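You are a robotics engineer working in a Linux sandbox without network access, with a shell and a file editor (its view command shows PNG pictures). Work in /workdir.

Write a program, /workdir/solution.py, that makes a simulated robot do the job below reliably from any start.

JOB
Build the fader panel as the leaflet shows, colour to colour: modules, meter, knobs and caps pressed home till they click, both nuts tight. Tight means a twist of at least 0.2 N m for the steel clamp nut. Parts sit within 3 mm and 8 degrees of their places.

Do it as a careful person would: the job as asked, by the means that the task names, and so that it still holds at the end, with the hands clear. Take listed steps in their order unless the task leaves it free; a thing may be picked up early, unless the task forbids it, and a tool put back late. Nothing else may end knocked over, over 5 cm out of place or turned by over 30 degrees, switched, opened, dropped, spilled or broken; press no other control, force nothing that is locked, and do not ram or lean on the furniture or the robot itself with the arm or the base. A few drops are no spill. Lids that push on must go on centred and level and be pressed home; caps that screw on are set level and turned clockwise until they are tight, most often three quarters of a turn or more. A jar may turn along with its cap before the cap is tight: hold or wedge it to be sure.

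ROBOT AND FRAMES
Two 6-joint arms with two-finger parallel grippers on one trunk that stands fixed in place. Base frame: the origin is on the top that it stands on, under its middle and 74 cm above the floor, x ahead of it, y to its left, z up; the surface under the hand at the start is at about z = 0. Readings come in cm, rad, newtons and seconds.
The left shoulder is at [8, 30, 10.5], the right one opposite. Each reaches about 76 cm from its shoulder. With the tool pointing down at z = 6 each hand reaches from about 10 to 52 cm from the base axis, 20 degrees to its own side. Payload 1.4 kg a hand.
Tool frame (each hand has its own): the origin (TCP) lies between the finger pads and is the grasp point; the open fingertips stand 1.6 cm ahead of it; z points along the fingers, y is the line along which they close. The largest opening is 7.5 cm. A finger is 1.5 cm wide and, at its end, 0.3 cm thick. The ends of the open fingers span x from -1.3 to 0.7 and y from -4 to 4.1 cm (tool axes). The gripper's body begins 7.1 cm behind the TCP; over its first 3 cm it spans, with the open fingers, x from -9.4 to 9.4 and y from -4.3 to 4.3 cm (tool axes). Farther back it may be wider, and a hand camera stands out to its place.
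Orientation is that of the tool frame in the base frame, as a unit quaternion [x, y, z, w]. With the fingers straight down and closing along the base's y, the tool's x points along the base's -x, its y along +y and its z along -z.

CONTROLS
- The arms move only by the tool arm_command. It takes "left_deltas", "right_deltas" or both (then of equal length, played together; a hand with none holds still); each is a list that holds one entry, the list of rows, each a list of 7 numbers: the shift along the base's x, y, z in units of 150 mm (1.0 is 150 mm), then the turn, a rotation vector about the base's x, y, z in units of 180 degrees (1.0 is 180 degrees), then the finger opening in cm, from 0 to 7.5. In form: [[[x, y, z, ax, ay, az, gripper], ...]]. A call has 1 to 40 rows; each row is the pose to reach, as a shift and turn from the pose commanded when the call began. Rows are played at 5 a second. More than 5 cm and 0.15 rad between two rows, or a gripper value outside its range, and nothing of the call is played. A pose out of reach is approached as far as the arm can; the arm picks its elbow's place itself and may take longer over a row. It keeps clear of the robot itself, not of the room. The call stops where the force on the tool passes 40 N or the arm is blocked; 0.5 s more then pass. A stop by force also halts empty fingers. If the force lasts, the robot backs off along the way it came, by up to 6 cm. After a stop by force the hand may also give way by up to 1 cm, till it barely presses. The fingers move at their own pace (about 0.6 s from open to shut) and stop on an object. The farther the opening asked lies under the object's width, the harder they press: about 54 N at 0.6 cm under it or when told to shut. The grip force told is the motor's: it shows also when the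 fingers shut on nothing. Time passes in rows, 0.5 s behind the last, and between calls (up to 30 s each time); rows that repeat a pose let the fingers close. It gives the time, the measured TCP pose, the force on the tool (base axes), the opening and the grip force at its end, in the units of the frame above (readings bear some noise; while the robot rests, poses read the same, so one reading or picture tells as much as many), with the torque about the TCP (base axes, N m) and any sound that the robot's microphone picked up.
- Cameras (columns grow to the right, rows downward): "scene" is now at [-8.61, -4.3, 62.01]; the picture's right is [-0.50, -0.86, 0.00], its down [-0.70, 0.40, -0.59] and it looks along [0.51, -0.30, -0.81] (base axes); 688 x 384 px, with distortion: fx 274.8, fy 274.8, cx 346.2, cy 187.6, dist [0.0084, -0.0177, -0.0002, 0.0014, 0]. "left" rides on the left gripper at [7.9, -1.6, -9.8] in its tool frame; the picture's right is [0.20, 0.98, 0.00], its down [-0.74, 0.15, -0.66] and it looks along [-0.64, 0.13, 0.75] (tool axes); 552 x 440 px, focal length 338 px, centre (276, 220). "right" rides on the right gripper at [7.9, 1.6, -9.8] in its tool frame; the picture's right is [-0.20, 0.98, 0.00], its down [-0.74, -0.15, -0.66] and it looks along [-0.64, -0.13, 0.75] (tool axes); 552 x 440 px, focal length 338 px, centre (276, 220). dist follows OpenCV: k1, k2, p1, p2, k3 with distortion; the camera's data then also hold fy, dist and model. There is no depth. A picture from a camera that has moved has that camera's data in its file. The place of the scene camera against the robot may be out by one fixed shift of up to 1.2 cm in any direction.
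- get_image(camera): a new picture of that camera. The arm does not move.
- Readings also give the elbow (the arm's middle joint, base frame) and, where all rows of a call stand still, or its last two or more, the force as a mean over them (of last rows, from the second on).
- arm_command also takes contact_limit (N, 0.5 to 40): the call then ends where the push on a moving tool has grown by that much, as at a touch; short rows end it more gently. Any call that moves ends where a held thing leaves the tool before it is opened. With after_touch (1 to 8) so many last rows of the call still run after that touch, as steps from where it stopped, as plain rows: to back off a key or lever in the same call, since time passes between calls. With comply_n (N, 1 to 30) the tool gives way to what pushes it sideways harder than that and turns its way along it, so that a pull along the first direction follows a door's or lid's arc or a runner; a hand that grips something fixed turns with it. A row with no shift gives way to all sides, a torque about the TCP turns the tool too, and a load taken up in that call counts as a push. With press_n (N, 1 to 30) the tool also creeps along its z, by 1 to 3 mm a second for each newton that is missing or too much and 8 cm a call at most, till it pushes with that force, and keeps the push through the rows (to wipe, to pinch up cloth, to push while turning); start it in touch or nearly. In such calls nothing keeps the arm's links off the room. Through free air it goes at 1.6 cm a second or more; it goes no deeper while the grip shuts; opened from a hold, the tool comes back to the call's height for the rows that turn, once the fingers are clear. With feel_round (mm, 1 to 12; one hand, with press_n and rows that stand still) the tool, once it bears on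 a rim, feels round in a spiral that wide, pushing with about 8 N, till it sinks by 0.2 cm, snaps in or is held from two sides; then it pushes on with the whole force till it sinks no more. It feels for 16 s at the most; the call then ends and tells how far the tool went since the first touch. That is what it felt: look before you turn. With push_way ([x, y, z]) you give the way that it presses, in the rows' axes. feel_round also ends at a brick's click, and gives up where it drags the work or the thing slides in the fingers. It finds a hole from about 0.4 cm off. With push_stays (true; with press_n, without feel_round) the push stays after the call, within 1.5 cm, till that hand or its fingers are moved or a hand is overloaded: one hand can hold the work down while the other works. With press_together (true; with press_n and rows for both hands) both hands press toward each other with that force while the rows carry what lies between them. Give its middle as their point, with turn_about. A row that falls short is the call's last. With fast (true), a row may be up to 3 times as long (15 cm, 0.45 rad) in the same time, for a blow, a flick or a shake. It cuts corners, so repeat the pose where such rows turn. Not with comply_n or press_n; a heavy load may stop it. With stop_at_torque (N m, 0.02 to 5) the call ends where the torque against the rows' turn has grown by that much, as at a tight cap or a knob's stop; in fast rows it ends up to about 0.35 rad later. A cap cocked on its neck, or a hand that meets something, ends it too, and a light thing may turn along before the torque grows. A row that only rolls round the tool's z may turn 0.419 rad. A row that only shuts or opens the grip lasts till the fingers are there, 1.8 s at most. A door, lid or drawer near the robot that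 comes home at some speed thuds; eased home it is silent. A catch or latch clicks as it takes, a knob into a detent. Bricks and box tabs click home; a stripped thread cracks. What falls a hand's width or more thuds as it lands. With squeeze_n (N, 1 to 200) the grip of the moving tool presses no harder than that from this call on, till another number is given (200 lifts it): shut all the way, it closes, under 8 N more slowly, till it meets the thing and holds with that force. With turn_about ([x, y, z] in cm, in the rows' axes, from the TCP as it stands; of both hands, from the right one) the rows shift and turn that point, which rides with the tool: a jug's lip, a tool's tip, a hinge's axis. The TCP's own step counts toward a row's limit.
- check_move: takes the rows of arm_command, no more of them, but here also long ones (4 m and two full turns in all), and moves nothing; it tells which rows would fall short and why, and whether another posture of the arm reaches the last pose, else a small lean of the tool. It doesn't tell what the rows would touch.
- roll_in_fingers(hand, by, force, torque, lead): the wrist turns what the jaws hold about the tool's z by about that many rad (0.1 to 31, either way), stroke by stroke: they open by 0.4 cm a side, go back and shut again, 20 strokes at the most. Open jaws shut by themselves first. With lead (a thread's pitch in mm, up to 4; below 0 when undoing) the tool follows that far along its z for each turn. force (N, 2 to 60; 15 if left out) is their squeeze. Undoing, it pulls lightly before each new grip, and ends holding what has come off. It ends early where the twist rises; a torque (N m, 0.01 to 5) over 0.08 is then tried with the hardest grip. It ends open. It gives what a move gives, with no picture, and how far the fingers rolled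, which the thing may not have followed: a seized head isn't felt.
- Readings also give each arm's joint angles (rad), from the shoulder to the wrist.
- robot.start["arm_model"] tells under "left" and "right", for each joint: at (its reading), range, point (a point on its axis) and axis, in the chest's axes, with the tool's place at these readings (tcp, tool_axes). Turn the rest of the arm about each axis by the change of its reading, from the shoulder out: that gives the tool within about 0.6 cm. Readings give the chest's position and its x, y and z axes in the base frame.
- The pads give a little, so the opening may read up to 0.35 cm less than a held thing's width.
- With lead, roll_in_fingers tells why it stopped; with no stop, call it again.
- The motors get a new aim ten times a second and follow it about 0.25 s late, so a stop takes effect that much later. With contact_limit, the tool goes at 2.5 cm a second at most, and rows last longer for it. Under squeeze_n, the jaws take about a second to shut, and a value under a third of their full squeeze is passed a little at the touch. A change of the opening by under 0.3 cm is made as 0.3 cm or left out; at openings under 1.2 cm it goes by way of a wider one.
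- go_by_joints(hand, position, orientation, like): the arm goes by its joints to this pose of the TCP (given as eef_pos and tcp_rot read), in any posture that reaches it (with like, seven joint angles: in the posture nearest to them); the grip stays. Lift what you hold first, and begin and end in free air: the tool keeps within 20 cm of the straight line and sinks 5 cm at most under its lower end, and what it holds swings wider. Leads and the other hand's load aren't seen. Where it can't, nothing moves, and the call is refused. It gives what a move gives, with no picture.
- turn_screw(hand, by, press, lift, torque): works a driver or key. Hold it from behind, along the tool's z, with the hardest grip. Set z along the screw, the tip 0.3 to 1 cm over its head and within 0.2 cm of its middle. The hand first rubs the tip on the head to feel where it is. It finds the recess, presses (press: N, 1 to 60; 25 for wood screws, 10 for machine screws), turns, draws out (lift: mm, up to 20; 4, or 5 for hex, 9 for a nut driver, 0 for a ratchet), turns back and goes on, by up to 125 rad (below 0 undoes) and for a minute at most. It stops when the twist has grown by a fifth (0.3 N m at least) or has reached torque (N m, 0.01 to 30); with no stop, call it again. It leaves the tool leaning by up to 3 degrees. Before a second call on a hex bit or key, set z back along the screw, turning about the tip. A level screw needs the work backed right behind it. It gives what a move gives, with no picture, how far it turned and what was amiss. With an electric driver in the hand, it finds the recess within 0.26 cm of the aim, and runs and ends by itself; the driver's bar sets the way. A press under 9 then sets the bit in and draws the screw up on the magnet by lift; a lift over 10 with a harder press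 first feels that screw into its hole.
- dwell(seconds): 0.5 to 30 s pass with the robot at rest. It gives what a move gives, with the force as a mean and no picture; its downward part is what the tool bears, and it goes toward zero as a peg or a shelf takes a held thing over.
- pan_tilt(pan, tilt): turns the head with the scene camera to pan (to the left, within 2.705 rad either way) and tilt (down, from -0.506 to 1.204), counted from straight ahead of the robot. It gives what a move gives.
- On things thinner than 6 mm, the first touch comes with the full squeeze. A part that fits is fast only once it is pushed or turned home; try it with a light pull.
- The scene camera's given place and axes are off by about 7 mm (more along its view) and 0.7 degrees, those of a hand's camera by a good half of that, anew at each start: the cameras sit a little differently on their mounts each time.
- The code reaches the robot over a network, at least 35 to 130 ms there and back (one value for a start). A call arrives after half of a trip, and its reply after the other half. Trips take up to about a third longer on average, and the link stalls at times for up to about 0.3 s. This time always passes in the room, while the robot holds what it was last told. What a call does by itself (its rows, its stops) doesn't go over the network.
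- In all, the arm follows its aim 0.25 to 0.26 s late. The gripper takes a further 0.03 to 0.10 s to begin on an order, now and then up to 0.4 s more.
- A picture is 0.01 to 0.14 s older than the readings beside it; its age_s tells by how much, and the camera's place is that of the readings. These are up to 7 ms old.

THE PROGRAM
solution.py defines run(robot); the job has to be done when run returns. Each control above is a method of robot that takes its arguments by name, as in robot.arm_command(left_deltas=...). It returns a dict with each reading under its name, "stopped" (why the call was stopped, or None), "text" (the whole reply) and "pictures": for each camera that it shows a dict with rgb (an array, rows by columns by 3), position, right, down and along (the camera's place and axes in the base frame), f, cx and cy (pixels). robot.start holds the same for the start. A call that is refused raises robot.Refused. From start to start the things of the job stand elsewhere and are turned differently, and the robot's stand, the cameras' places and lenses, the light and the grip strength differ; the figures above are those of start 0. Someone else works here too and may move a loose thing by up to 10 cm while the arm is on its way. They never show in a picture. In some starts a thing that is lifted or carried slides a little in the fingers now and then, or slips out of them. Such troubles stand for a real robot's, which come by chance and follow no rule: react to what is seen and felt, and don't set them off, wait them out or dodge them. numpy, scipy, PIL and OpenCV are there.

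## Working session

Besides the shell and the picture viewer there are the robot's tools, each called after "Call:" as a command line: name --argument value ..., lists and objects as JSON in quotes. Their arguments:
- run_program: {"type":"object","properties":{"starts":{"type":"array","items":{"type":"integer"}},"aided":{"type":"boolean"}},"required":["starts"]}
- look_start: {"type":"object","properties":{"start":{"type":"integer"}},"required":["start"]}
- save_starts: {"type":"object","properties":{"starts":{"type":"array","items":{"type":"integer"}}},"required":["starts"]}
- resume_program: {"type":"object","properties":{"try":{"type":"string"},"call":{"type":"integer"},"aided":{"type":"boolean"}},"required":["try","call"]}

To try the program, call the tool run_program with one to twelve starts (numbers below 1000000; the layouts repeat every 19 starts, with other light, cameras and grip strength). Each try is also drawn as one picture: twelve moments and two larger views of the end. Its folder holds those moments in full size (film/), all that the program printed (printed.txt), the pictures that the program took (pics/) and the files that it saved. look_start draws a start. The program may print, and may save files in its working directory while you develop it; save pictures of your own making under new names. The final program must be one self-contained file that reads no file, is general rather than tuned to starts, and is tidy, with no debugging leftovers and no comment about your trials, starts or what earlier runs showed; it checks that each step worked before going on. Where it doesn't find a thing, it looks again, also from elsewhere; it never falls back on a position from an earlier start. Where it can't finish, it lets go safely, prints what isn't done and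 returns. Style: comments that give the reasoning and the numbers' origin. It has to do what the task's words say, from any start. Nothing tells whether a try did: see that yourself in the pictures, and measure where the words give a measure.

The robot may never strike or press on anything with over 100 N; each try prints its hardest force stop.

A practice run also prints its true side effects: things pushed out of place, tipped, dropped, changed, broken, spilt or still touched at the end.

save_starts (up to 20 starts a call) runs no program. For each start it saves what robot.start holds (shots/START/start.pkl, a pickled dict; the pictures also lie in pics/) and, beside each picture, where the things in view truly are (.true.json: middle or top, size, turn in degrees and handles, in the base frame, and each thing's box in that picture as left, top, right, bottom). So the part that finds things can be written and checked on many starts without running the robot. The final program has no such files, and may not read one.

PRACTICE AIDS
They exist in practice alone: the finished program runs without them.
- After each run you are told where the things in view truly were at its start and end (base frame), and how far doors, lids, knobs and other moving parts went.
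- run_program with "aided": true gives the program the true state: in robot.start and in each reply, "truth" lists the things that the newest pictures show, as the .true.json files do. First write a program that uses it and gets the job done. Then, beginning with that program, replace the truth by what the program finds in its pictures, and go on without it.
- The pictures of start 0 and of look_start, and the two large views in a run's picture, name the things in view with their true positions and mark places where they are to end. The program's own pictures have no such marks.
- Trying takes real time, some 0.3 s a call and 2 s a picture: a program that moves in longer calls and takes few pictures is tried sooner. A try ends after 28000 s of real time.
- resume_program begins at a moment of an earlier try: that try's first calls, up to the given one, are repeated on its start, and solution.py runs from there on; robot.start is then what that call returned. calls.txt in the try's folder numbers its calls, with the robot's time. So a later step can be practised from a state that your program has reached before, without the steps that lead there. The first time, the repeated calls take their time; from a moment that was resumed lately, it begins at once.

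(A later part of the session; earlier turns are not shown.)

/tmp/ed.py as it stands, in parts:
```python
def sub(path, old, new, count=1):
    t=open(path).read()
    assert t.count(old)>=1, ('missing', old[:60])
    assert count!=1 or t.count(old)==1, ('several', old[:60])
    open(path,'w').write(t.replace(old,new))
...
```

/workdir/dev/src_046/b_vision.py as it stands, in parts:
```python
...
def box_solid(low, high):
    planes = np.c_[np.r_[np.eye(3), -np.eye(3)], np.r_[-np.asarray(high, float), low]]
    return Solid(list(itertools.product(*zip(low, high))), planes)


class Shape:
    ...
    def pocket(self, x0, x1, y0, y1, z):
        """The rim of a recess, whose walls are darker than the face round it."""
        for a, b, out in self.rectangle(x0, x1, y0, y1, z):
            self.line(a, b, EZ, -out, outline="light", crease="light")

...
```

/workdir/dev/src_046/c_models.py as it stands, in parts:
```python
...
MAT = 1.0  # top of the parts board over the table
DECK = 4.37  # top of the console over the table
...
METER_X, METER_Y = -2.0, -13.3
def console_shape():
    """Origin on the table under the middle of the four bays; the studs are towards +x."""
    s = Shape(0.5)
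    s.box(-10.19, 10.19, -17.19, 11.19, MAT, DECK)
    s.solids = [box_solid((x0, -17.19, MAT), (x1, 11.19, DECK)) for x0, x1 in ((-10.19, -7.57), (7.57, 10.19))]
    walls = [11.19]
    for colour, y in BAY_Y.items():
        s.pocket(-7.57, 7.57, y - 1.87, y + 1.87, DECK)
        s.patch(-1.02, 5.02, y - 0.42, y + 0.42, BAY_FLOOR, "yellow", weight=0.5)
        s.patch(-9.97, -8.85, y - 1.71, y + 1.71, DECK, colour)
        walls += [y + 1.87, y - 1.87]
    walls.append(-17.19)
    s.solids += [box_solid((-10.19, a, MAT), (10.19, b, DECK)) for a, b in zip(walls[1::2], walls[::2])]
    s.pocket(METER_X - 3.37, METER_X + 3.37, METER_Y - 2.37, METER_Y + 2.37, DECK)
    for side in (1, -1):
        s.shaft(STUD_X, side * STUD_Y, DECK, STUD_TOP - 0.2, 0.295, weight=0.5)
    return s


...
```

```bash
cd /workdir && cat src/i_hands.py src/g_grasp.py
```

```text
from h_look import *

# ---------------------------------------------------------------------------
# Taking parts and laying them down.
# ---------------------------------------------------------------------------


class Hands(Scout):
    HOVER = 3.0  # the hand leaves straight upward by this much

    def __init__(self, robot):
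        super().__init__(robot)
        self.farther = {}  # for each hand and kind, the corrections of the parts that went home

    def approach(self, kind, colour, home):
        """Brings a hand over a part, until the look from there confirms the plan."""
        arm, picture, second_looks = None, None, 0
        for attempt in range(9):
            thing = self.find(kind, colour, home)
            move = self.planner.plan(thing, home)
            say(' plan', thing, thing.middle, round(np.degrees(np.arccos(np.clip(thing.pose[2, 2], -1, 1)))), round(thing.doubt, 2), thing.sure, move and (move.arm.hand, move.direct, round(move.cost, 1), round(np.degrees(np.arccos(-move.pick[2, 2]))), move.opening))  # DEV
            fresh = picture in thing.views[:1]
            if move is None and second_looks > 2:
                break
            if move is None or fresh and not thing.sure and second_looks < 2:
                arm, picture, second_looks = None, self.inspect(thing.middle, thing.views), second_looks + 1
                continue
            shift, twist = np.linalg.norm(gap(move.arm.tool, move.arm.model.tool(move.hover)).reshape(2, 3), axis=1)
            there = arm is move.arm and shift < 1.5 and twist < 0.35
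            if there and fresh:
                return thing, move
            if there:
                self.planner.failed.append(move)
                arm = None
                continue
            # If each look changes the plan, the same arm's last one has to do.
            settled = fresh and arm is move.arm and attempt >= 5
            arm = move.arm
            try:
                self.travel(arm, move.hover, move.opening)
            except Trouble:
                self.planner.failed += [move, move]
                raise
            if settled:
                return thing, move
            picture = self.study(arm)
        self.shunned.append(thing.middle)
        raise Trouble(f"no sure way to take the {thing}")

    def take(self, kind, colour, home):
        thing, move = self.approach(kind, colour, home)
        arm = move.arm
        arm.grip = move.opening
        self.glide(arm, shifted(move.pick, -2.0 * move.down), move.pick)
        arm.settle(move.pick, (0.15, 0.15, 0.1), 1.5 * DEG, tries=3)
        say(' at pick', gap(move.pick, arm.tool)[:3], arm.force)  # DEV
        self.bench.forget(thing)
        if np.linalg.norm(gap(move.pick, arm.tool)[:3]) < 0.5:
            hold = inverse(arm.tool) @ move.held
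            arm.set_grip(0, squeeze_n=200)
            say(' gripped', arm.opening, move.width)  # DEV
            # The pads give by about a millimetre.
            if abs(arm.opening - move.width + 0.08) < 0.3:
                arm.load = Load(thing, hold, move, np.median(self.farther.get((arm.hand, kind), [0.0])))
                self.rise(arm, self.HOVER, -move.down)
                self.watch(arm)
                return arm
        self.let_go(arm, move.opening, -move.down)
        self.planner.failed.append(move)
        self.bench.leads.append((thing.middle, colour or kind))
        raise Trouble(f"the fingers didn't get the {thing} as planned")

    def watch(self, arm, pressing=False):
        """A look that has to show the load in the fingers."""
        self.verify(arm)
        picture = self.look(arm, pressing)
        if not picture.shows_load:
            raise Trouble(f"the {arm.load.thing} isn't seen in the fingers")
        return picture

    def let_go(self, arm, opening, way=EZ):
        arm.load = None
        arm.relax()
        arm.set_grip(opening)
        self.rise(arm, self.HOVER, way)

    def lay_down(self, arm, home):
        """Lays the load on a free place, turned as far upright as the hand can."""
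        load = arm.load
        for _ in range(4):
            found = self.planner.set_down(arm, load.thing, inverse(load.hold), load.width, home)
            if found is None:
                break
            T = found[1] @ load.hold
            self.travel(arm, raised(arm, arm.model.readings(found[1]), self.HOVER))
            self.study(arm)
            moved = np.linalg.norm(gap(T, found[1] @ load.hold).reshape(2, 3), axis=1) > (0.4, 0.1)
            points = apply(T, load.thing.kind.points)
            if not moved.any() and Obstacles(self.bench.solids()).clearance(points) > 0.8:
                say(' lay down at', apply(T, load.thing.kind.middle), round(np.degrees(np.arccos(np.clip(T[2, 2], -1, 1)))), round(found[0], 1))  # DEV
                return self.release_at(arm, T @ inverse(load.hold), self.bench.ground(points).max())
        self.put_back(arm)

    def put_back(self, arm):
        """Returns the load to where it was taken from."""
        load, move = arm.load, arm.load.origin
        self.travel(arm, move.hover)
        sunk = load.thing.level - apply(move.pick, load.points)[:, 2].min()
        say(' put back', sunk)  # DEV
        self.release_at(arm, shifted(move.pick, max(sunk, 0) * EZ), load.thing.level, -move.down)

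    def release_at(self, arm, goal, level, way=EZ):
        load = arm.load
        T = goal @ load.hold
        # Commanded 2 mm too deep, the soft arm sets it down with about 2 N.
        self.glide(arm, shifted(goal, 1.5 * way), shifted(goal, -0.2 * EZ), free=False)
        self.let_go(arm, load.width + RELEASE + 0.6, way)
        self.bench.things.append(fallen(load.thing, T, level))
        self.study(arm)

    def free_hands(self, home):
        """After trouble: gets whatever is held safely out of the fingers."""
        for arm in self.arms:
            for way in (lambda: self.lay_down(arm, home), lambda: self.put_back(arm), lambda: self.put_back(arm)):
                if arm.load:
                    try:
                        way()
                    except Trouble as trouble:
                        say('TROUBLE in freeing', trouble)  # DEV
                        continue
from f_find import *

# ---------------------------------------------------------------------------
# Which arm takes a part, how, and where it goes next.
# Costs are in rough units of risk: 1 is a noticeably worse grip or posture.
# ---------------------------------------------------------------------------

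PITCHES = np.arange(-36, 37, 6) * DEG  # beyond this the gripper's body comes down on the table
CANTS = np.array([0, 12, -12, 24, -24]) * DEG  # beyond this the upper finger misses even a knob
SKEWS = np.array([0, 14, -14, 28, -28]) * DEG
RELEASE = 0.9  # how much wider than a part the fingers open to let go of it
LOOK = 4.0  # from this far behind the grip, the fingers no longer hide the part


class Move:
    """An arm takes a thing from the tool pose pick, with the fingers that far open.

    It comes from the readings hover along down. held is the thing's pose once the pads have squared it.
    """

    def __init__(self, arm, pick, held, hover, down, width, opening, cost):
        self.arm, self.pick, self.held, self.hover, self.down = arm, pick, held, hover, down
        self.width, self.opening, self.cost, self.direct = width, opening, cost, True


def strain(arm, poses, rise):
    """The cost of coming near the joints' ends at these poses or that far above them; infinite beyond reach."""
    low, high = (arm.model.rough_readings(T) for T in (poses, shifted(poses, rise * EZ)))
    leeway = np.minimum(arm.chain.leeway(low), arm.chain.leeway(high))
    return np.where(leeway > 0.045, 6 * np.maximum(0.2 - leeway, 0) + 12 * arm.chain.overbend(high), np.inf)


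def cheapest(costs, most):
    """The indices of the lowest finite costs, in their order."""
    order = np.argsort(costs, axis=None)[:most]
    return zip(*np.unravel_index(order[np.isfinite(costs.flat[order])], costs.shape))


def fallen(thing, T, level):
    """A part as it comes to lie when it is let go at T: on the face that is lowest."""
    kind, up = thing.kind, T[2, :3]
    R = T[:3, :3] @ rotation(unit(np.cross(np.eye(3)[np.argmax(np.abs(up))] * np.sign(up), up))
                             * np.arccos(min(1.0, np.abs(up).max())))
    T = pose(apply(T, kind.middle) - R @ kind.middle, R)
    return Thing(kind, thing.colour, shifted(T, (level - apply(T, kind.corners)[:, 2].min()) * EZ))


class Picks:
    """The tool poses from which the fingers can take a thing as it lies.

    The hand may pitch about the line along which it closes. With a cant it also leans along
    that line, away from the robot's own body, and tips a small part as it closes. As a last
    resort it takes a part by an end, or comes skewed about the vertical and turns it with the pads.
    """

    def __init__(self, thing, obstacles, failed=(), cants=(0,), last_resort=False):
        self.thing, self.obstacles = thing, obstacles
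        self.failed = [move for move in failed if np.linalg.norm(move.pick[:3, 3] - thing.middle) < 3]
        self.fitting = {}
        self.own = None if thing.kind.small else Obstacles(thing.solids)
        kind, T = thing.kind, thing.pose
        corners = apply(T, kind.corners)
        asides = (0, 0.35, -0.35) + (0.7, -0.7) * last_resort
        skews = SKEWS if last_resort and (kind.turns < 24 or abs(T[2, 2]) < 0.9) else (0,)
        pitch, aside, short = (v.ravel() for v in np.meshgrid(PITCHES, asides, (0, 0.3, 0.7)))
        poses, grabs, costs, self.ways = [np.zeros((0, 4, 4))], [np.zeros((0, 4, 4))], [[]], []
        for (point, axis, width), side, cant, skew in itertools.product(kind.grips, (1, -1), cants, skews):
            middle, y = apply(T, point), side * T[:3, :3] @ axis
            if abs(y[2]) > (0.1 if kind.turns == 24 and axis[2] == 0 else 0.3 if cant else 0.6):
                continue
            # With a diagonal near the way they close, a part would jam between the pads instead of turning.
            if skew and np.arctan2(np.ptp(corners @ unit(np.cross(y, EZ))), width) - abs(skew) < 28 * DEG:
                continue
            # The fingertips' lower corner stays 0.25 cm above the thing's underside.
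            depth = ((corners - middle) @ unit(y * y[2] - EZ)).max() - 0.25
            depth = min(kind.bite, depth - (width / 2 + 0.7) * abs(np.sin(cant))) - short
            tipping = pose(middle, rotation(skew * EZ) @ rotation(cant * unit(np.cross(y, EZ)))) @ pose(-middle)
            y = tipping[:3, :3] @ y
            down = unit(y * y[2] - EZ)
            z = np.outer(np.cos(pitch), down) + np.outer(np.sin(pitch), np.cross(y, down))
            R = np.stack([np.cross(y, z), np.broadcast_to(y, z.shape), z], axis=-1)
            bite = (depth - np.maximum(*((x - aside) * -np.sin(pitch) for x in (0.73, -0.54)))) / np.cos(pitch)
            held_at = np.c_[aside, 0 * aside, TIP - bite]
            enough = bite > -0.3
            poses.append(pose(middle - (R @ held_at[..., None])[..., 0], R)[enough])
            grabs.append(inverse(tipping @ T) @ poses[-1])  # the tool in the thing's frame
            costs.append((2 * np.abs(aside) + 2 * short + 3 * np.maximum(0.3 - bite, 0) + 3 * abs(y[2])
                          + 2 * abs(cant) + 3 * abs(skew)
                          + 0.3 * (axis is not kind.grips[0][1] and kind.turns < 4) + 0.3 * abs(point[1]))[enough])
            self.ways += [(down, width, (width + 1.4 * abs(np.sin(skew))) / np.cos(skew))] * enough.sum()
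        self.poses, self.grabs, self.costs = (np.concatenate(part) for part in (poses, grabs, costs))

    def turn_to(self, T):
        """0 for the poses that are turned like T, up to 2 for those that are turned right round."""
        return np.abs(3 - np.einsum("nij,ij->n", self.poses[:, :3, :3], T[:3, :3])) / 2

    def cost_for(self, arm):
        cost = self.costs + strain(arm, self.poses, 2.0)
        some = np.isfinite(cost)
        if some.any():
            room = guard_room(arm.chain, arm.model.rough_readings(self.poses[some]), 3.0)
            # The command leads the tool by some millimetres, and the guard is known to a centimetre.
            tight = 0.4 * np.maximum(2.5 - room, 0) + 5 * np.maximum(1.5 - room, 0)
            cost[some] += np.where(room > 0, tight * (1 + len(self.failed) / 2), np.inf)
        # A plan should stay the same when it is made anew on the way, but not when it has failed.
        failures = sum(np.exp(-self.turn_to(move.pick) / 0.1) * (1 if move.arm is arm else 0.5) for move in self.failed)
        return cost + 0.25 * np.sqrt(self.turn_to(arm.tool)) + failures * (1 + failures)

    def fit(self, i):
        """(opening, added cost) with which the fingers get round the thing, or None."""
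        if i not in self.fitting:
            T, self.fitting[i] = self.poses[i], None
            for spare, margin, cost in ((1.6, 0.4, 0), (1.1, 0.2, 0.4), (0.7, 0.05, 1.2)):
                opening = min(OPEN, self.ways[i][2] + spare)
                if self.obstacles.admit(T, opening, margin) and (not self.own or self.own.admit(T, opening, 0)):
                    self.fitting[i] = opening, cost
                    break
        return self.fitting[i]

    def move(self, arm, i, cost):
        """The move for one of the poses, if the arm gets there."""
        T, (down, width, _), fit = self.poses[i], self.ways[i], self.fit(i)
        q = fit and arm.reaches(T, 0.03)
        if q is None or self.obstacles.room(arm, q, fit[0]) <= 0:
            return None
        options = []
        # Near the robot's own body there is more room along the fingers than straight above.
        for way in (down, T[:3, 2]):
            hover = arm.reaches(shifted(T, -LOOK * way), 0.03)
            if hover is None or arm.chain.overbend(hover) > 0:
                hover = raised(arm, q, LOOK, -way)
            options.append((min(self.obstacles.room(arm, hover, fit[0]), 1.5), hover, way))
        room, hover, down = max(options, key=lambda option: option[0])
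        if room < 0.3 or hover is q:
            return None
        return Move(arm, T, T @ inverse(self.grabs[i]), hover, down, width, fit[0], cost + fit[1] + 1.5 - room)


class Planner:
    def __init__(self, bench, arms):
        self.bench, self.arms, self.failed = bench, arms, []

    def obstacles(self, but=None):
        return Obstacles(self.bench.room + self.bench.blocks + self.bench.solids(but))

    @staticmethod
    def home_costs(arm, kind, grabs, home):
        """For each grab (the tool in the part's frame) and each of the part's like turns: tool pose and cost."""
        places = home @ kind.spins @ grabs[:, None]
        lean = np.arccos(np.clip(-grabs[:, 2, 2], -1, 1))
        cost = np.where(lean < 27 * DEG, (lean / (14 * DEG)) ** 2, np.inf)
        cost = np.repeat(cost[:, None], kind.turns, axis=1)
        some = np.isfinite(cost[:, 0])
        cost[some] += strain(arm, places[some], kind.brim - kind.seat + 0.6)
        return places, cost

    def way_home(self, arm, home):
        """The pose at home in which the held thing is best put in, or None."""
        thing = arm.load.thing
        places, costs = self.home_costs(arm, thing.kind, inverse(arm.load.hold)[None], home)
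        obstacles = self.obstacles()
        for _, k in cheapest(costs, 24):
            if obstacles.admit(shifted(places[0, k], 0.15 * EZ), arm.opening + RELEASE, 0.1):
                return home @ thing.kind.spins[k]
        return None

    def direct(self, picks, home):
        """The best move that takes a thing straight home, or None."""
        kind, best = picks.thing.kind, None
        for arm in self.arms:
            first = picks.cost_for(arm)
            some = np.flatnonzero(np.isfinite(first))
            places, costs = self.home_costs(arm, kind, picks.grabs[some], home)
            costs += first[some, None]
            for i, in cheapest(costs.min(axis=1), 200):
                if best and costs[i].min() >= best.cost:
                    break
                width = picks.ways[some[i]][1]
                cost = picks.fit(some[i]) and next((costs[i, k] for k, in cheapest(costs[i], 8)
                                                    if picks.obstacles.admit(places[i, k], width + RELEASE, 0.15)), None)
                move = cost is not None and picks.move(arm, some[i], cost)
                if move and (not best or move.cost < best.cost):
                    best = move
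        return best

    @staticmethod
    def set_down_costs(kind, grabs):
        """For each grab and each pitch of the tool: the cost of letting go of the part like that."""
        ups = np.array([tool_pose(np.zeros(3), 0, pitch)[2, :3] for pitch in PITCHES])
        tilt = np.arccos(np.clip(grabs[:, 2, :3] @ ups.T, -1, 1))
        # Up to 33 degrees a part falls upright; with more it is only a step on the way.
        askew = np.abs(tilt - np.pi / 2 * np.rint(tilt / (np.pi / 2)))
        return (np.where(askew < 33 * DEG, (askew / (18 * DEG)) ** 2, np.inf) + (PITCHES / (30 * DEG)) ** 2
                + 8 * np.rint(tilt / (np.pi / 2)))

    def spots(self, thing, home, obstacles):
        """Free places on board and table, and the cost of each: they should be handy for the arm nearest home."""
        # What slips on the way there should land well away from the table's edges.
        points = apply(self.bench.console, self.bench.GRID[inside((-22, 23, -42, 48), self.bench.GRID)])
        points[:, 2] = self.bench.ground(points)
        level = np.ptp(self.bench.ground(points[:, None] + 2.5 * self.bench.AROUND), axis=1) == 0
        room = np.min([solid.clearance(points + 0.4 * EZ) for solid in obstacles.solids[2:]], axis=0)
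        radius = min((np.linalg.norm((points - arm.chain.foot)[:, :2], axis=1) for arm in self.arms),
                     key=lambda r: r[np.argmin(np.linalg.norm(points - home[:3, 3], axis=1))])
        cost = (0.1 * np.maximum(np.abs(radius - 31) - 5, 0) + 0.4 * np.maximum(6 - room, 0)
                + 0.01 * np.linalg.norm(points - thing.middle, axis=1))
        free = level & (room > 3.5)
        return points[free], cost[free]

    def set_down(self, arm, thing, grab, width, home):
        """(cost, tool pose) for laying a held thing down where it can be taken better; None if there is no place."""
        kind, obstacles = thing.kind, self.obstacles(thing)
        spots, spot_costs = self.spots(thing, home, obstacles)
        pitch_costs = self.set_down_costs(kind, grab[None])[0]
        tools, costs, (hand, pad) = [], [], hand_points(round(width + RELEASE, 1))
        for j, in cheapest(pitch_costs, 3):
            R = turned(tool_pose(np.zeros(3), 0, PITCHES[j])[:3, :3], 18)
            middle = R @ apply(inverse(grab), kind.middle)
            # If the fingertips stick out below the part, it has to drop the rest of the way.
            underside = (apply(inverse(grab), kind.corners) @ R[0, 2]).min()
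            drop = np.clip(underside - (hand @ R[0, 2] - pad).min() + 0.1, 0, 0.8)
            middle[:, 2] = underside - drop
            tools.append(pose(spots[:, None] - middle, R))
            costs.append(pitch_costs[j] + 5 * drop + spot_costs[:, None] + strain(arm, tools[-1], 2.0)
                         + np.where(guard_room(arm.chain, arm.model.rough_readings(tools[-1]).reshape(-1, 6), 4.0) > 3,
                                    0, np.inf).reshape(len(spots), -1))
        if not costs:
            return None
        # A little chance keeps the candidates from being all alike.
        tools, costs = np.array(tools), np.array(costs)
        others, found, trials = Obstacles(obstacles.solids[2:]), [], 0
        for index in cheapest(costs + np.random.default_rng(0).random(costs.shape), 1500):
            T = tools[index] @ inverse(grab)
            points = apply(T, kind.points)
            if (np.ptp(self.bench.ground(points)) > 0 or others.clearance(points) < 1.2
                    or not obstacles.admit(shifted(tools[index], 0.1 * EZ), width + RELEASE, 0.5)):
                continue
            onward = self.outlook(Picks(fallen(thing, T, spots[index[1], 2]), obstacles), home)
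            found.append((costs[index] + min(onward, 12 + spot_costs[index[1]]), tools[index]))
            trials += 4 if onward < 8 else 1
            if trials >= 24:
                break
        return min(found, key=lambda f: f[0], default=None)

    def outlook(self, picks, home):
        """The cost of a thing's next move if it lies like that: home, or else one turn nearer to upright."""
        if picks.thing.upright:
            move = self.direct(picks, home)
            return move.cost if move else np.inf
        costs = (np.min([picks.cost_for(arm) for arm in self.arms], axis=0)
                 + self.set_down_costs(picks.thing.kind, picks.grabs).min(axis=1, initial=np.inf))
        return next((3.5 + costs[i] for i, in cheapest(costs, 30) if picks.fit(i)), np.inf)

    def plan(self, thing, home):
        """The best move with a thing, or None."""
        body = [np.zeros(3)] + [arm.chain.foot for arm in self.arms]
        cramped = thing.kind.small and np.linalg.norm((body - thing.middle)[:, :2], axis=1).min() < 13
        picks = functools.partial(Picks, thing, self.obstacles(thing), self.failed)
        best = self.choose(picks(CANTS if cramped else (0,)), home)
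        if thing.kind.small and (best is None or best.cost > 15 or cramped and best.cost > 5):
            best = self.choose(picks(CANTS, last_resort=True), home) or best
        return best

    def choose(self, picks, home):
        """The best of the picks: straight home, or else to a place from where the thing gets there."""
        thing = picks.thing
        best = self.direct(picks, home)
        for arm in self.arms:
            later = self.set_down_costs(thing.kind, picks.grabs).min(axis=1, initial=np.inf)
            first, tried = picks.cost_for(arm) + 3.5, []  # a second handling has its own risk
            for i, in cheapest(first + later, 2500):
                if len(tried) == 3 or best and first[i] + later[i] >= best.cost:
                    break
                if any(np.abs(picks.poses[i, :3, :3] - R).max() < 0.08 for R in tried):
                    continue
                move = picks.move(arm, i, first[i])
                if move:
                    tried.append(move.pick[:3, :3])
                    rest = self.set_down(arm, thing, picks.grabs[i], move.width, home)
                    move.cost, move.direct = move.cost + (rest[0] if rest else np.inf), False
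                    if rest and (not best or move.cost < best.cost):
                        best = move
        return best
```

```bash
cd /workdir && cat dev/t_replay.py; cat dev/t_multi.py | head -40; for s in 0 12 2; do echo == $s; grep -n -A25 "DROP.*meter" runs/046_start$s/dev.txt | cut -c1-170 | head -36; done
```

```text
"""t_replay.py RUN a b [kind colour] : replays notice() on logged pictures"""
from nutdata import *
import time
run,a,b=sys.argv[1],int(sys.argv[2]),int(sys.argv[3]); kind=KINDS[sys.argv[4]] if len(sys.argv)>4 else NUT; colour=sys.argv[5] if len(sys.argv)>5 else None
L=LK(run); B=None; last=None
for n in sorted(L):
    l=L[n]
    if not a<=n<=b or l['load']: continue
    p=picture(run,n,l); p.l=l
    if B is None:
        B=bench_of(p); B.things=[t for t in B.things if t.seated or not (t.kind is kind and t.colour==colour)]; B.rebuild()
        B.room=room_solids(B.console,(-25.3,19.3))
    have=[t for t in B.all_of(kind,colour) if not t.seated]
    x,y=next((s[2:] for st in STEPS for s in st[::-1] if s[0] is kind and s[1]==colour))
    B.missed=None if have or a==0 else (kind,colour,B.console@flat_pose(x,y,kind.seat))
    t0=time.time(); B.notice(p)
    txt=' | '.join('%s tilt %3.0f yaw %4.0f d%.2f %s v%d%s'%(t.middle.round(1),np.degrees(np.arccos(np.clip(t.pose[2,2],-1,1))),np.degrees(np.arctan2(t.pose[1,2],t.pose[0,2])),t.doubt,'sure' if t.sure else '?',len(t.views),'*%d'%np.linalg.norm(t.middle-p.camera[:3,3]) if p in t.views[:1] else '') for t in B.all_of(kind,colour) if not t.seated)
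    if txt!=last: print(n,'%.1fs'%(time.time()-t0),txt,'leads',len(B.leads))
    last=txt
print('leads',[(p.round().astype(int).tolist()[:2]) for p,w in B.leads if w in (kind,colour or kind)])
"""t_multi.py RUN:x,y,z:a:b[:half] ... : one row of the nearest views per case (true place is shifted into the program's frame)"""
from nutdata import *
import json,glob
TRUE={}
def shift_of(run,l):
    k=int(run.split('start')[1])%19
    t=json.load(open(glob.glob(f'/workdir/shots/{k}/pics/*scene.true.json')[0])); t=t if isinstance(t,list) else t['things']
    c=[x for x in t if 'bar' in x['name']][0]['centre']
    return l['console']@pose((16.5-c[0],-c[1],0))
if __name__=='__main__':
    rows=[]
    for arg in sys.argv[1:]:
        run,xyz,a,b,*h=arg.split(':'); half=float(h[0]) if h else 4; L=LK(run); got=[]
        for n in sorted(L):
            if int(a)<=n<=int(b) and not L[n]['load']:
                mid=apply(shift_of(run,L[n]),np.array(eval(xyz),float)); d=np.linalg.norm(mid-L[n]['camera'][:3,3])
                if d<40:
                    p=picture(run,n,L[n])
                    if p.shows(mid[None])[0]: got.append((d,n,p,mid))
        tiles=[]
        for d,n,p,mid in sorted(sorted(got,key=lambda g:g[0])[:6],key=lambda g:g[1]):
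            s=110/(half*p.focal[0]/d); c=p.pixel(mid)
            im=cv2.warpAffine(p.rgb.astype(np.uint8),np.array([[-s,0,110+s*c[0]],[0,-s,110+s*c[1]]]),(220,220),flags=cv2.INTER_CUBIC)
            cv2.putText(im,f'{run[9:]} {n} d{d:.0f}',(2,12),0,0.45,(255,255,0)); tiles.append(im)
        rows.append(np.hstack(tiles+[np.zeros((220,220,3),np.uint8)]*(6-len(tiles)))); print(run,len(got),got and got[0][3].round(2))
    cv2.imwrite('/workdir/view/a.png',np.vstack(rows)[...,::-1])
== 0
269:429 698s DROP meter [ 26.64 -28.04  12.02]
270-430 699s TROUBLE the meter has left the fingers
271-430 699s  inspect [ 26.76 -28.03   4.74]
272-433 703s    look right 0.76 282 2.3 [ 0.06  0.06 -0.03] [ 0.04 -0.1   0.06]
273-433 703s  sweep [ 26.76 -28.03   4.74]
274-437 711s    look right 0.86 1256 2.0 [-0.04  0.02 -0.  ] [-0.05 -0.    0.14]
275-441 718s    look right 0.9 99 1.6 [-0.    0.02  0.01] [ 0.1   0.   -0.08]
276-444 721s    look right 0.75 508 3.8 [-0.06 -0.11 -0.02] [ 0.05  0.04 -0.24]
277-444 721s  sweep None
278-447 728s    look right free 0.81 10
279-450 735s    look right free 0.0 0
280-453 740s    look right free 0.0 0
281-457 751s    look right free 0.0 0
282-460 757s    look right free 0.93 29
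283-463 763s    look right free 0.0 0
284-466 770s    look right 0.92 1085 1.9 [0.04 0.06 0.01] [ 0.07 -0.07  0.08]
285-470 779s    look right free 0.0 0
286-473 788s    look right 0.91 359 2.8 [ 0.03  0.02 -0.04] [-0.06 -0.05  0.19]
287-476 795s    look right free 0.0 0
288-481 809s    look left free 0.0 0
289-484 816s    look left free 0.0 0
290-487 823s    look left 0.85 765 1.6 [ 0.02  0.06 -0.02] [ 0.1  -0.04  0.02]
291-490 828s    look left 0.81 600 1.0 [0.01 0.   0.04] [-0.06 -0.11 -0.03]
292-493 832s    look left free 0.0 0
293-496 838s    look left 0.89 1246 1.3 [ 0.01  0.02 -0.04] [ 0.11 -0.01  0.04]
294-499 843s    look left free 0.0 0
== 12
199:309 429s DROP meter [ 27.68 -37.7   11.54]
200-310 431s TROUBLE the meter has left the fingers
201-310 431s  inspect [ 27.81 -37.73   4.74]
202-313 435s    look right 0.75 442 1.9 [ 0.04  0.02 -0.  ] [ 0.02 -0.17  0.04]
203-313 435s  inspect [ 43.75 -43.3    2.74]
204-316 442s    look right free 0.94 44
205-316 442s  sweep [ 27.81 -37.73   4.74]
206-319 448s    look right 0.79 425 2.8 [-0.09 -0.02 -0.02] [-0.04  0.14  0.08]
207-322 456s    look right 0.85 409 1.4 [ 0.04 -0.04  0.05] [-0.08 -0.11 -0.02]
208-325 461s    look right 0.81 490 1.8 [0.   0.04 0.05] [ 0.05 -0.06  0.1 ]
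209-325 461s   truth [([27.8, -36.8, 5.2], {'size': [5.2, 7.2, 3.5], 'yaw': -90.0, 'tilt': 15})]
210-325 461s  plan meter [ 27.6  -37.76   6.62] 3 0.29 True ('right', True, 0.5, 3, 6.76)
211-328 468s    look right 0.8 512 1.9 [ 0.04  0.05 -0.01] [ 0.09 -0.07  0.07]
212-328 468s  sweep [ 27.6  -37.76   6.62]
213-331 474s    look right 0.81 395 1.3 [0.   0.01 0.01] [0.01 0.02 0.11]
214-334 479s    look right 0.77 293 2.1 [0.02 0.09 0.  ] [ 0.1  -0.06  0.1 ]
215-337 484s    look right 0.84 666 1.4 [0.04 0.04 0.01] [ 0.03 -0.09  0.06]
216-341 490s    look right 0.76 339 1.8 [-0.04  0.04 -0.03] [0.11 0.14 0.  ]
217-345 498s    look right 0.78 880 1.6 [-0.    0.02  0.02] [ 0.06 -0.08 -0.07]
218-345 498s  inspect [ 26.93 -37.52   6.11]
219-348 504s    look right 0.77 461 0.6 [-0.01  0.   -0.02] [ 0.01  0.03 -0.  ]
220-348 504s  sweep None
221-352 513s    look right free 0.0 0
222-355 520s    look right free 0.0 0
223-358 525s    look right 0.88 532 1.9 [0.05 0.02 0.06] [ 0.11 -0.18 -0.01]
224-361 533s    look right free 0.0 0
== 2
205:314 436s DROP meter [ 27.48 -27.68  11.7 ]
206-315 437s TROUBLE the meter has left the fingers
207-315 437s  inspect [ 27.65 -27.65   4.74]
208-318 441s    look right 0.8 474 1.7 [ 0.02  0.02 -0.02] [ 0.04 -0.06  0.12]
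209-318 441s  sweep [ 27.65 -27.65   4.74]
210-320 447s     rest [ -5.   0.   2.   0.  -3. -16.]
211-322 448s    look right 0.82 394 1.5 [-0.05 -0.03 -0.02] [ 0.06  0.05 -0.09]
212-326 457s    look right 0.87 753 1.2 [ 0.05 -0.   -0.  ] [ 0.01 -0.08 -0.06]
213-329 465s    look right 0.93 1091 2.4 [0.05 0.08 0.02] [ 0.15 -0.13 -0.05]
214-332 473s    look right 0.55 72 1.4 [-0.01  0.05 -0.01] [0.09 0.03 0.04]
215-335 479s    look right 0.86 943 1.0 [0.01 0.03 0.02] [ 0.02 -0.01  0.01]
216-335 479s  inspect [ 27.25 -24.94   6.48]
217-338 485s    look right 0.78 457 1.5 [ 0.03  0.03 -0.02] [ 0.04 -0.02 -0.02]
218-338 485s  sweep None
219-341 493s    look right free 0.0 0
220-344 500s    look right free 0.0 0
221-346 504s     rest [  0.   0.  -2.   2.   0. -16.]
222-348 505s    look right free 0.0 0
223-351 514s    look right free 0.0 0
224-354 521s    look right free 0.99 8
225-358 527s    look right 0.91 1008 2.1 [0.07 0.05 0.04] [ 0.08 -0.13 -0.01]
226-361 533s    look right 0.5 78 0.4 [-0.01  0.   -0.01] [0.   0.04 0.01]
227-364 539s    look right free 0.0 0
228-367 545s    look right free 0.0 0
229-371 557s    look right free 0.88 56
230-376 571s    look left free 0.0 0
```

```bash
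cd /workdir/dev && python t_multi.py 046_start0:27.8,-26.8,5.2:430:576:7 046_start12:27.8,-36.8,5.2:310:472:7 046_start2:28,-26.8,4.4:315:476:7
```

```text
046_start0 8 [ 26.62 -28.2    5.2 ]
046_start12 11 [ 27.41 -37.73   5.2 ]
046_start2 6 [ 27.67 -27.69   4.4 ]
```

View /workdir/view/a.png

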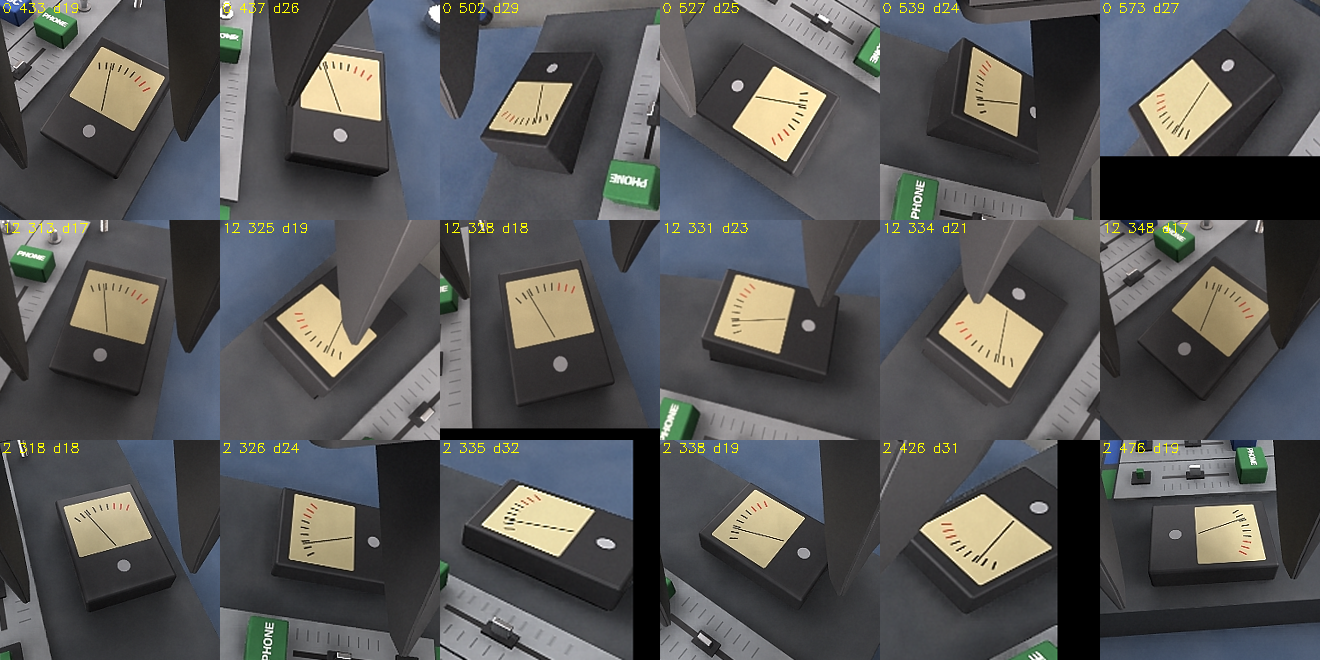

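```bash
cd /workdir/dev && python - <<'E'
from ed import *
sub('/workdir/src/c_models.py','''    walls.append(-17.19)
    s.solids += [box_solid((-10.19, a, MAT), (10.19, b, DECK)) for a, b in zip(walls[1::2], walls[::2])]
    s.pocket(METER_X - 3.37, METER_X + 3.37, METER_Y - 2.37, METER_Y + 2.37, DECK)
''','''    x0, x1, y0, y1 = METER_X - 3.37, METER_X + 3.37, METER_Y - 2.37, METER_Y + 2.37
    s.pocket(x0, x1, y0, y1, DECK)
    walls += [y1, y0, -17.19]
    s.solids += [box_solid((-10.19, a, MAT), (10.19, b, DECK)) for a, b in zip(walls[1::2], walls[::2])]
    s.solids += [box_solid((a, -17.19, MAT), (b, -8.17, DECK)) for a, b in ((-10.19, x0), (x1, 10.19))]
''')
E
cat nutdata.py | head -50; for a in "046_start0 430 576" "046_start12 310 472" "046_start2 315 476"; do echo == $a; python t_replay.py $a meter; done
```

```text
import sys; sys.path[:0]=['/workdir/dev','/workdir/src']
from v import *
def nut_at(mid,tilt,yaw):
    R=rotation(yaw*DEG*EZ)@rotation(tilt*DEG*EY); return pose(np.array(mid)-R@NUT.middle,R)
# run, first, last call, rough middle
SETS={'rim_board':('041_start24',524,818,(40.15,-37.75,2.27)),
      'corner':('042_start19',0,1430,(48.2,22.75,0.95)),
      'rim_corner':('042_start19',1440,1980,(48.35,22.85,1.27)),
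      'rim_board2':('042_start19',1995,2500,(20.97,2.09,2.27)),
      'lean23':('042_start35',0,450,(51.15,-43.35,0.9)),
      'lean48':('042_start35',460,822,(51.05,-43.2,1.1)),
      'over':('040_start24',455,505,(55.5,-34.6,0.65)),
      'up19':('042_start19',0,1031,(41.4,-40.3,1.65)),
      'up35':('042_start35',0,346,(32.7,22.6,1.65))}
@functools.lru_cache(None)
def LK(run): return looks(run)
def views(name,far=45):
    run,a,b,mid=SETS[name]; mid=np.array(mid); out=[]
    for n,l in sorted(LK(run).items()):
        d=np.linalg.norm(mid-l['camera'][:3,3])
        if not a<=n<=b or d>far or l['load']: continue
        p=picture(run,n,l); B=Bench(l['console'],(-30,25))
        if not B.clear_view(p,mid+0.8*EZ+1.0*B.AROUND): continue
        p.n,p.d,p.l=n,d,l; out.append(p)
    return out
def bench_of(p):
    l=p.l; B=Bench(l['console'],(-30,25))
    for k,c,T,seated,d in l['things']:
        if k=='nut' and not seated: continue
        t=Thing(KINDS[k],c,T); t.seated=seated; B.things.append(t)
    B.rebuild(); B.balance(p); return B
== 046_start0 430 576
433 0.3s [ 26.6 -28.2   5.2] tilt  14 yaw  178 d0.03 sure v1*18 leads 1
437 0.2s [ 26.6 -28.2   5.2] tilt  14 yaw -179 d0.06 sure v1*26 leads 2
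441 0.2s [ 26.6 -28.2   5.2] tilt  14 yaw -179 d0.06 sure v1 leads 3
444 0.1s [ 26.7 -28.1   5.1] tilt  14 yaw  179 d0.10 sure v1*32 leads 3
447 0.1s [ 26.7 -28.1   5.1] tilt  14 yaw  179 d0.10 sure v1 leads 3
487 0.1s [ 26.7 -28.2   5.2] tilt  14 yaw -179 d0.13 sure v1*39 leads 5
490 0.3s [ 26.7 -28.2   5.2] tilt  14 yaw -179 d0.13 sure v1 leads 6
502 0.2s [ 26.6 -28.2   5.1] tilt  15 yaw  179 d0.19 sure v1*28 leads 6
505 0.1s [ 26.6 -28.2   5.1] tilt  15 yaw  179 d0.19 sure v1 leads 6
527 0.1s [ 26.7 -28.2   5.1] tilt  15 yaw  179 d0.14 sure v1*24 leads 6
530 0.5s [ 26.7 -28.2   5.1] tilt  15 yaw  179 d0.14 sure v1 leads 6
539 0.1s [ 26.6 -28.2   5.2] tilt  15 yaw -179 d0.24 sure v1*24 leads 6
542 0.6s [ 26.6 -28.2   5.2] tilt  15 yaw -179 d0.24 sure v1 leads 6
573 0.9s [ 26.7 -28.3   5.1] tilt  15 yaw  179 d0.13 sure v1*27 leads 8
576 0.3s [ 26.7 -28.3   5.1] tilt  15 yaw  179 d0.13 sure v1 leads 9
leads []
== 046_start12 310 472
313 0.2s [ 27.4 -37.8   5.3] tilt  14 yaw -178 d0.05 sure v1*16 leads 0
316 0.1s [ 27.4 -37.8   5.3] tilt  14 yaw -178 d0.05 sure v1 leads 0
319 0.4s [ 27.2 -38.1   5.6] tilt  14 yaw -177 d0.13 sure v1*24 leads 0
322 0.1s [ 27.2 -38.1   5.6] tilt  14 yaw -177 d0.13 sure v1 leads 0
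325 0.2s  leads 0
328 0.2s [ 27.4 -37.8   5.2] tilt  13 yaw -178 d0.09 sure v1*17 leads 0
331 0.2s [ 27.4 -37.7   5.4] tilt  15 yaw -178 d0.13 sure v1*22 leads 0
334 0.1s [ 27.4 -37.8   5.2] tilt  15 yaw -175 d0.21 sure v1*20 leads 0
337 0.2s [ 27.4 -37.8   5.2] tilt  15 yaw -175 d0.21 sure v1 leads 1
341 0.2s [ 27.4 -37.7   5.4] tilt  15 yaw -177 d0.17 sure v1*26 leads 1
345 0.2s [ 27.3 -37.9   5.4] tilt  14 yaw -176 d0.09 sure v1*25 leads 2
348 0.1s [ 27.4 -37.8   5.3] tilt  14 yaw -178 d0.05 sure v1*16 leads 2
352 0.1s [ 27.4 -37.8   5.3] tilt  14 yaw -178 d0.05 sure v1 leads 2
409 0.1s [ 27.4 -37.6   5.4] tilt  15 yaw -177 d0.12 sure v1*35 leads 4
414 0.1s [ 27.4 -37.6   5.4] tilt  15 yaw -177 d0.12 sure v1 leads 4
465 0.5s [ 27.3 -37.5   5.4] tilt  14 yaw -176 d0.08 sure v1*39 leads 4
469 0.1s [ 27.5 -37.5   5.4] tilt  15 yaw -176 d0.26 sure v1*35 leads 4
472 0.1s [ 27.5 -37.5   5.4] tilt  15 yaw -176 d0.26 sure v1 leads 4
leads []
== 046_start2 315 476
318 0.2s [ 27.7 -27.7   4.4] tilt   1 yaw  -36 d0.02 sure v1*18 leads 0
322 0.2s [ 27.8 -27.5   4.3] tilt   0 yaw  100 d0.14 sure v1*34 leads 1
326 0.1s [ 27.6 -27.8   4.3] tilt   1 yaw -148 d0.07 sure v1*23 leads 1
329 0.1s [ 27.6 -27.8   4.3] tilt   1 yaw -148 d0.07 sure v1 leads 1
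335 0.1s [ 27.7 -27.9   4.3] tilt   0 yaw  120 d0.01 sure v1*32 leads 2
338 0.1s [ 27.7 -27.7   4.3] tilt   0 yaw  -48 d0.08 sure v1*19 leads 2
341 0.2s [ 27.7 -27.7   4.3] tilt   0 yaw  -48 d0.08 sure v1 leads 3
389 1.0s [ 27.7 -27.7   4.3] tilt   1 yaw  -70 d0.11 sure v1*40 leads 8
392 0.3s [ 27.7 -27.7   4.3] tilt   1 yaw  -70 d0.11 sure v1 leads 8
405 0.2s [ 27.7 -27.9   4.3] tilt   0 yaw -161 d0.02 sure v1*26 leads 9
410 0.2s [ 27.7 -27.9   4.3] tilt   0 yaw -161 d0.02 sure v1 leads 9
426 0.3s [ 27.6 -27.7   4.3] tilt   1 yaw -153 d0.08 sure v1*31 leads 9
429 0.1s [ 27.6 -27.7   4.3] tilt   1 yaw -153 d0.08 sure v1 leads 9
447 0.2s [ 27.7 -27.7   4.4] tilt   1 yaw   48 d0.07 sure v1*39 leads 11
450 0.3s [ 27.7 -27.7   4.4] tilt   1 yaw   48 d0.07 sure v1 leads 11
465 0.1s [ 27.8 -27.8   4.3] tilt   0 yaw  -21 d0.09 sure v1*40 leads 11
468 0.1s [ 27.8 -27.8   4.3] tilt   0 yaw  -21 d0.09 sure v1 leads 11
476 0.1s [ 27.7 -27.7   4.4] tilt   0 yaw   -5 d0.04 sure v1*18 leads 11
leads []
```

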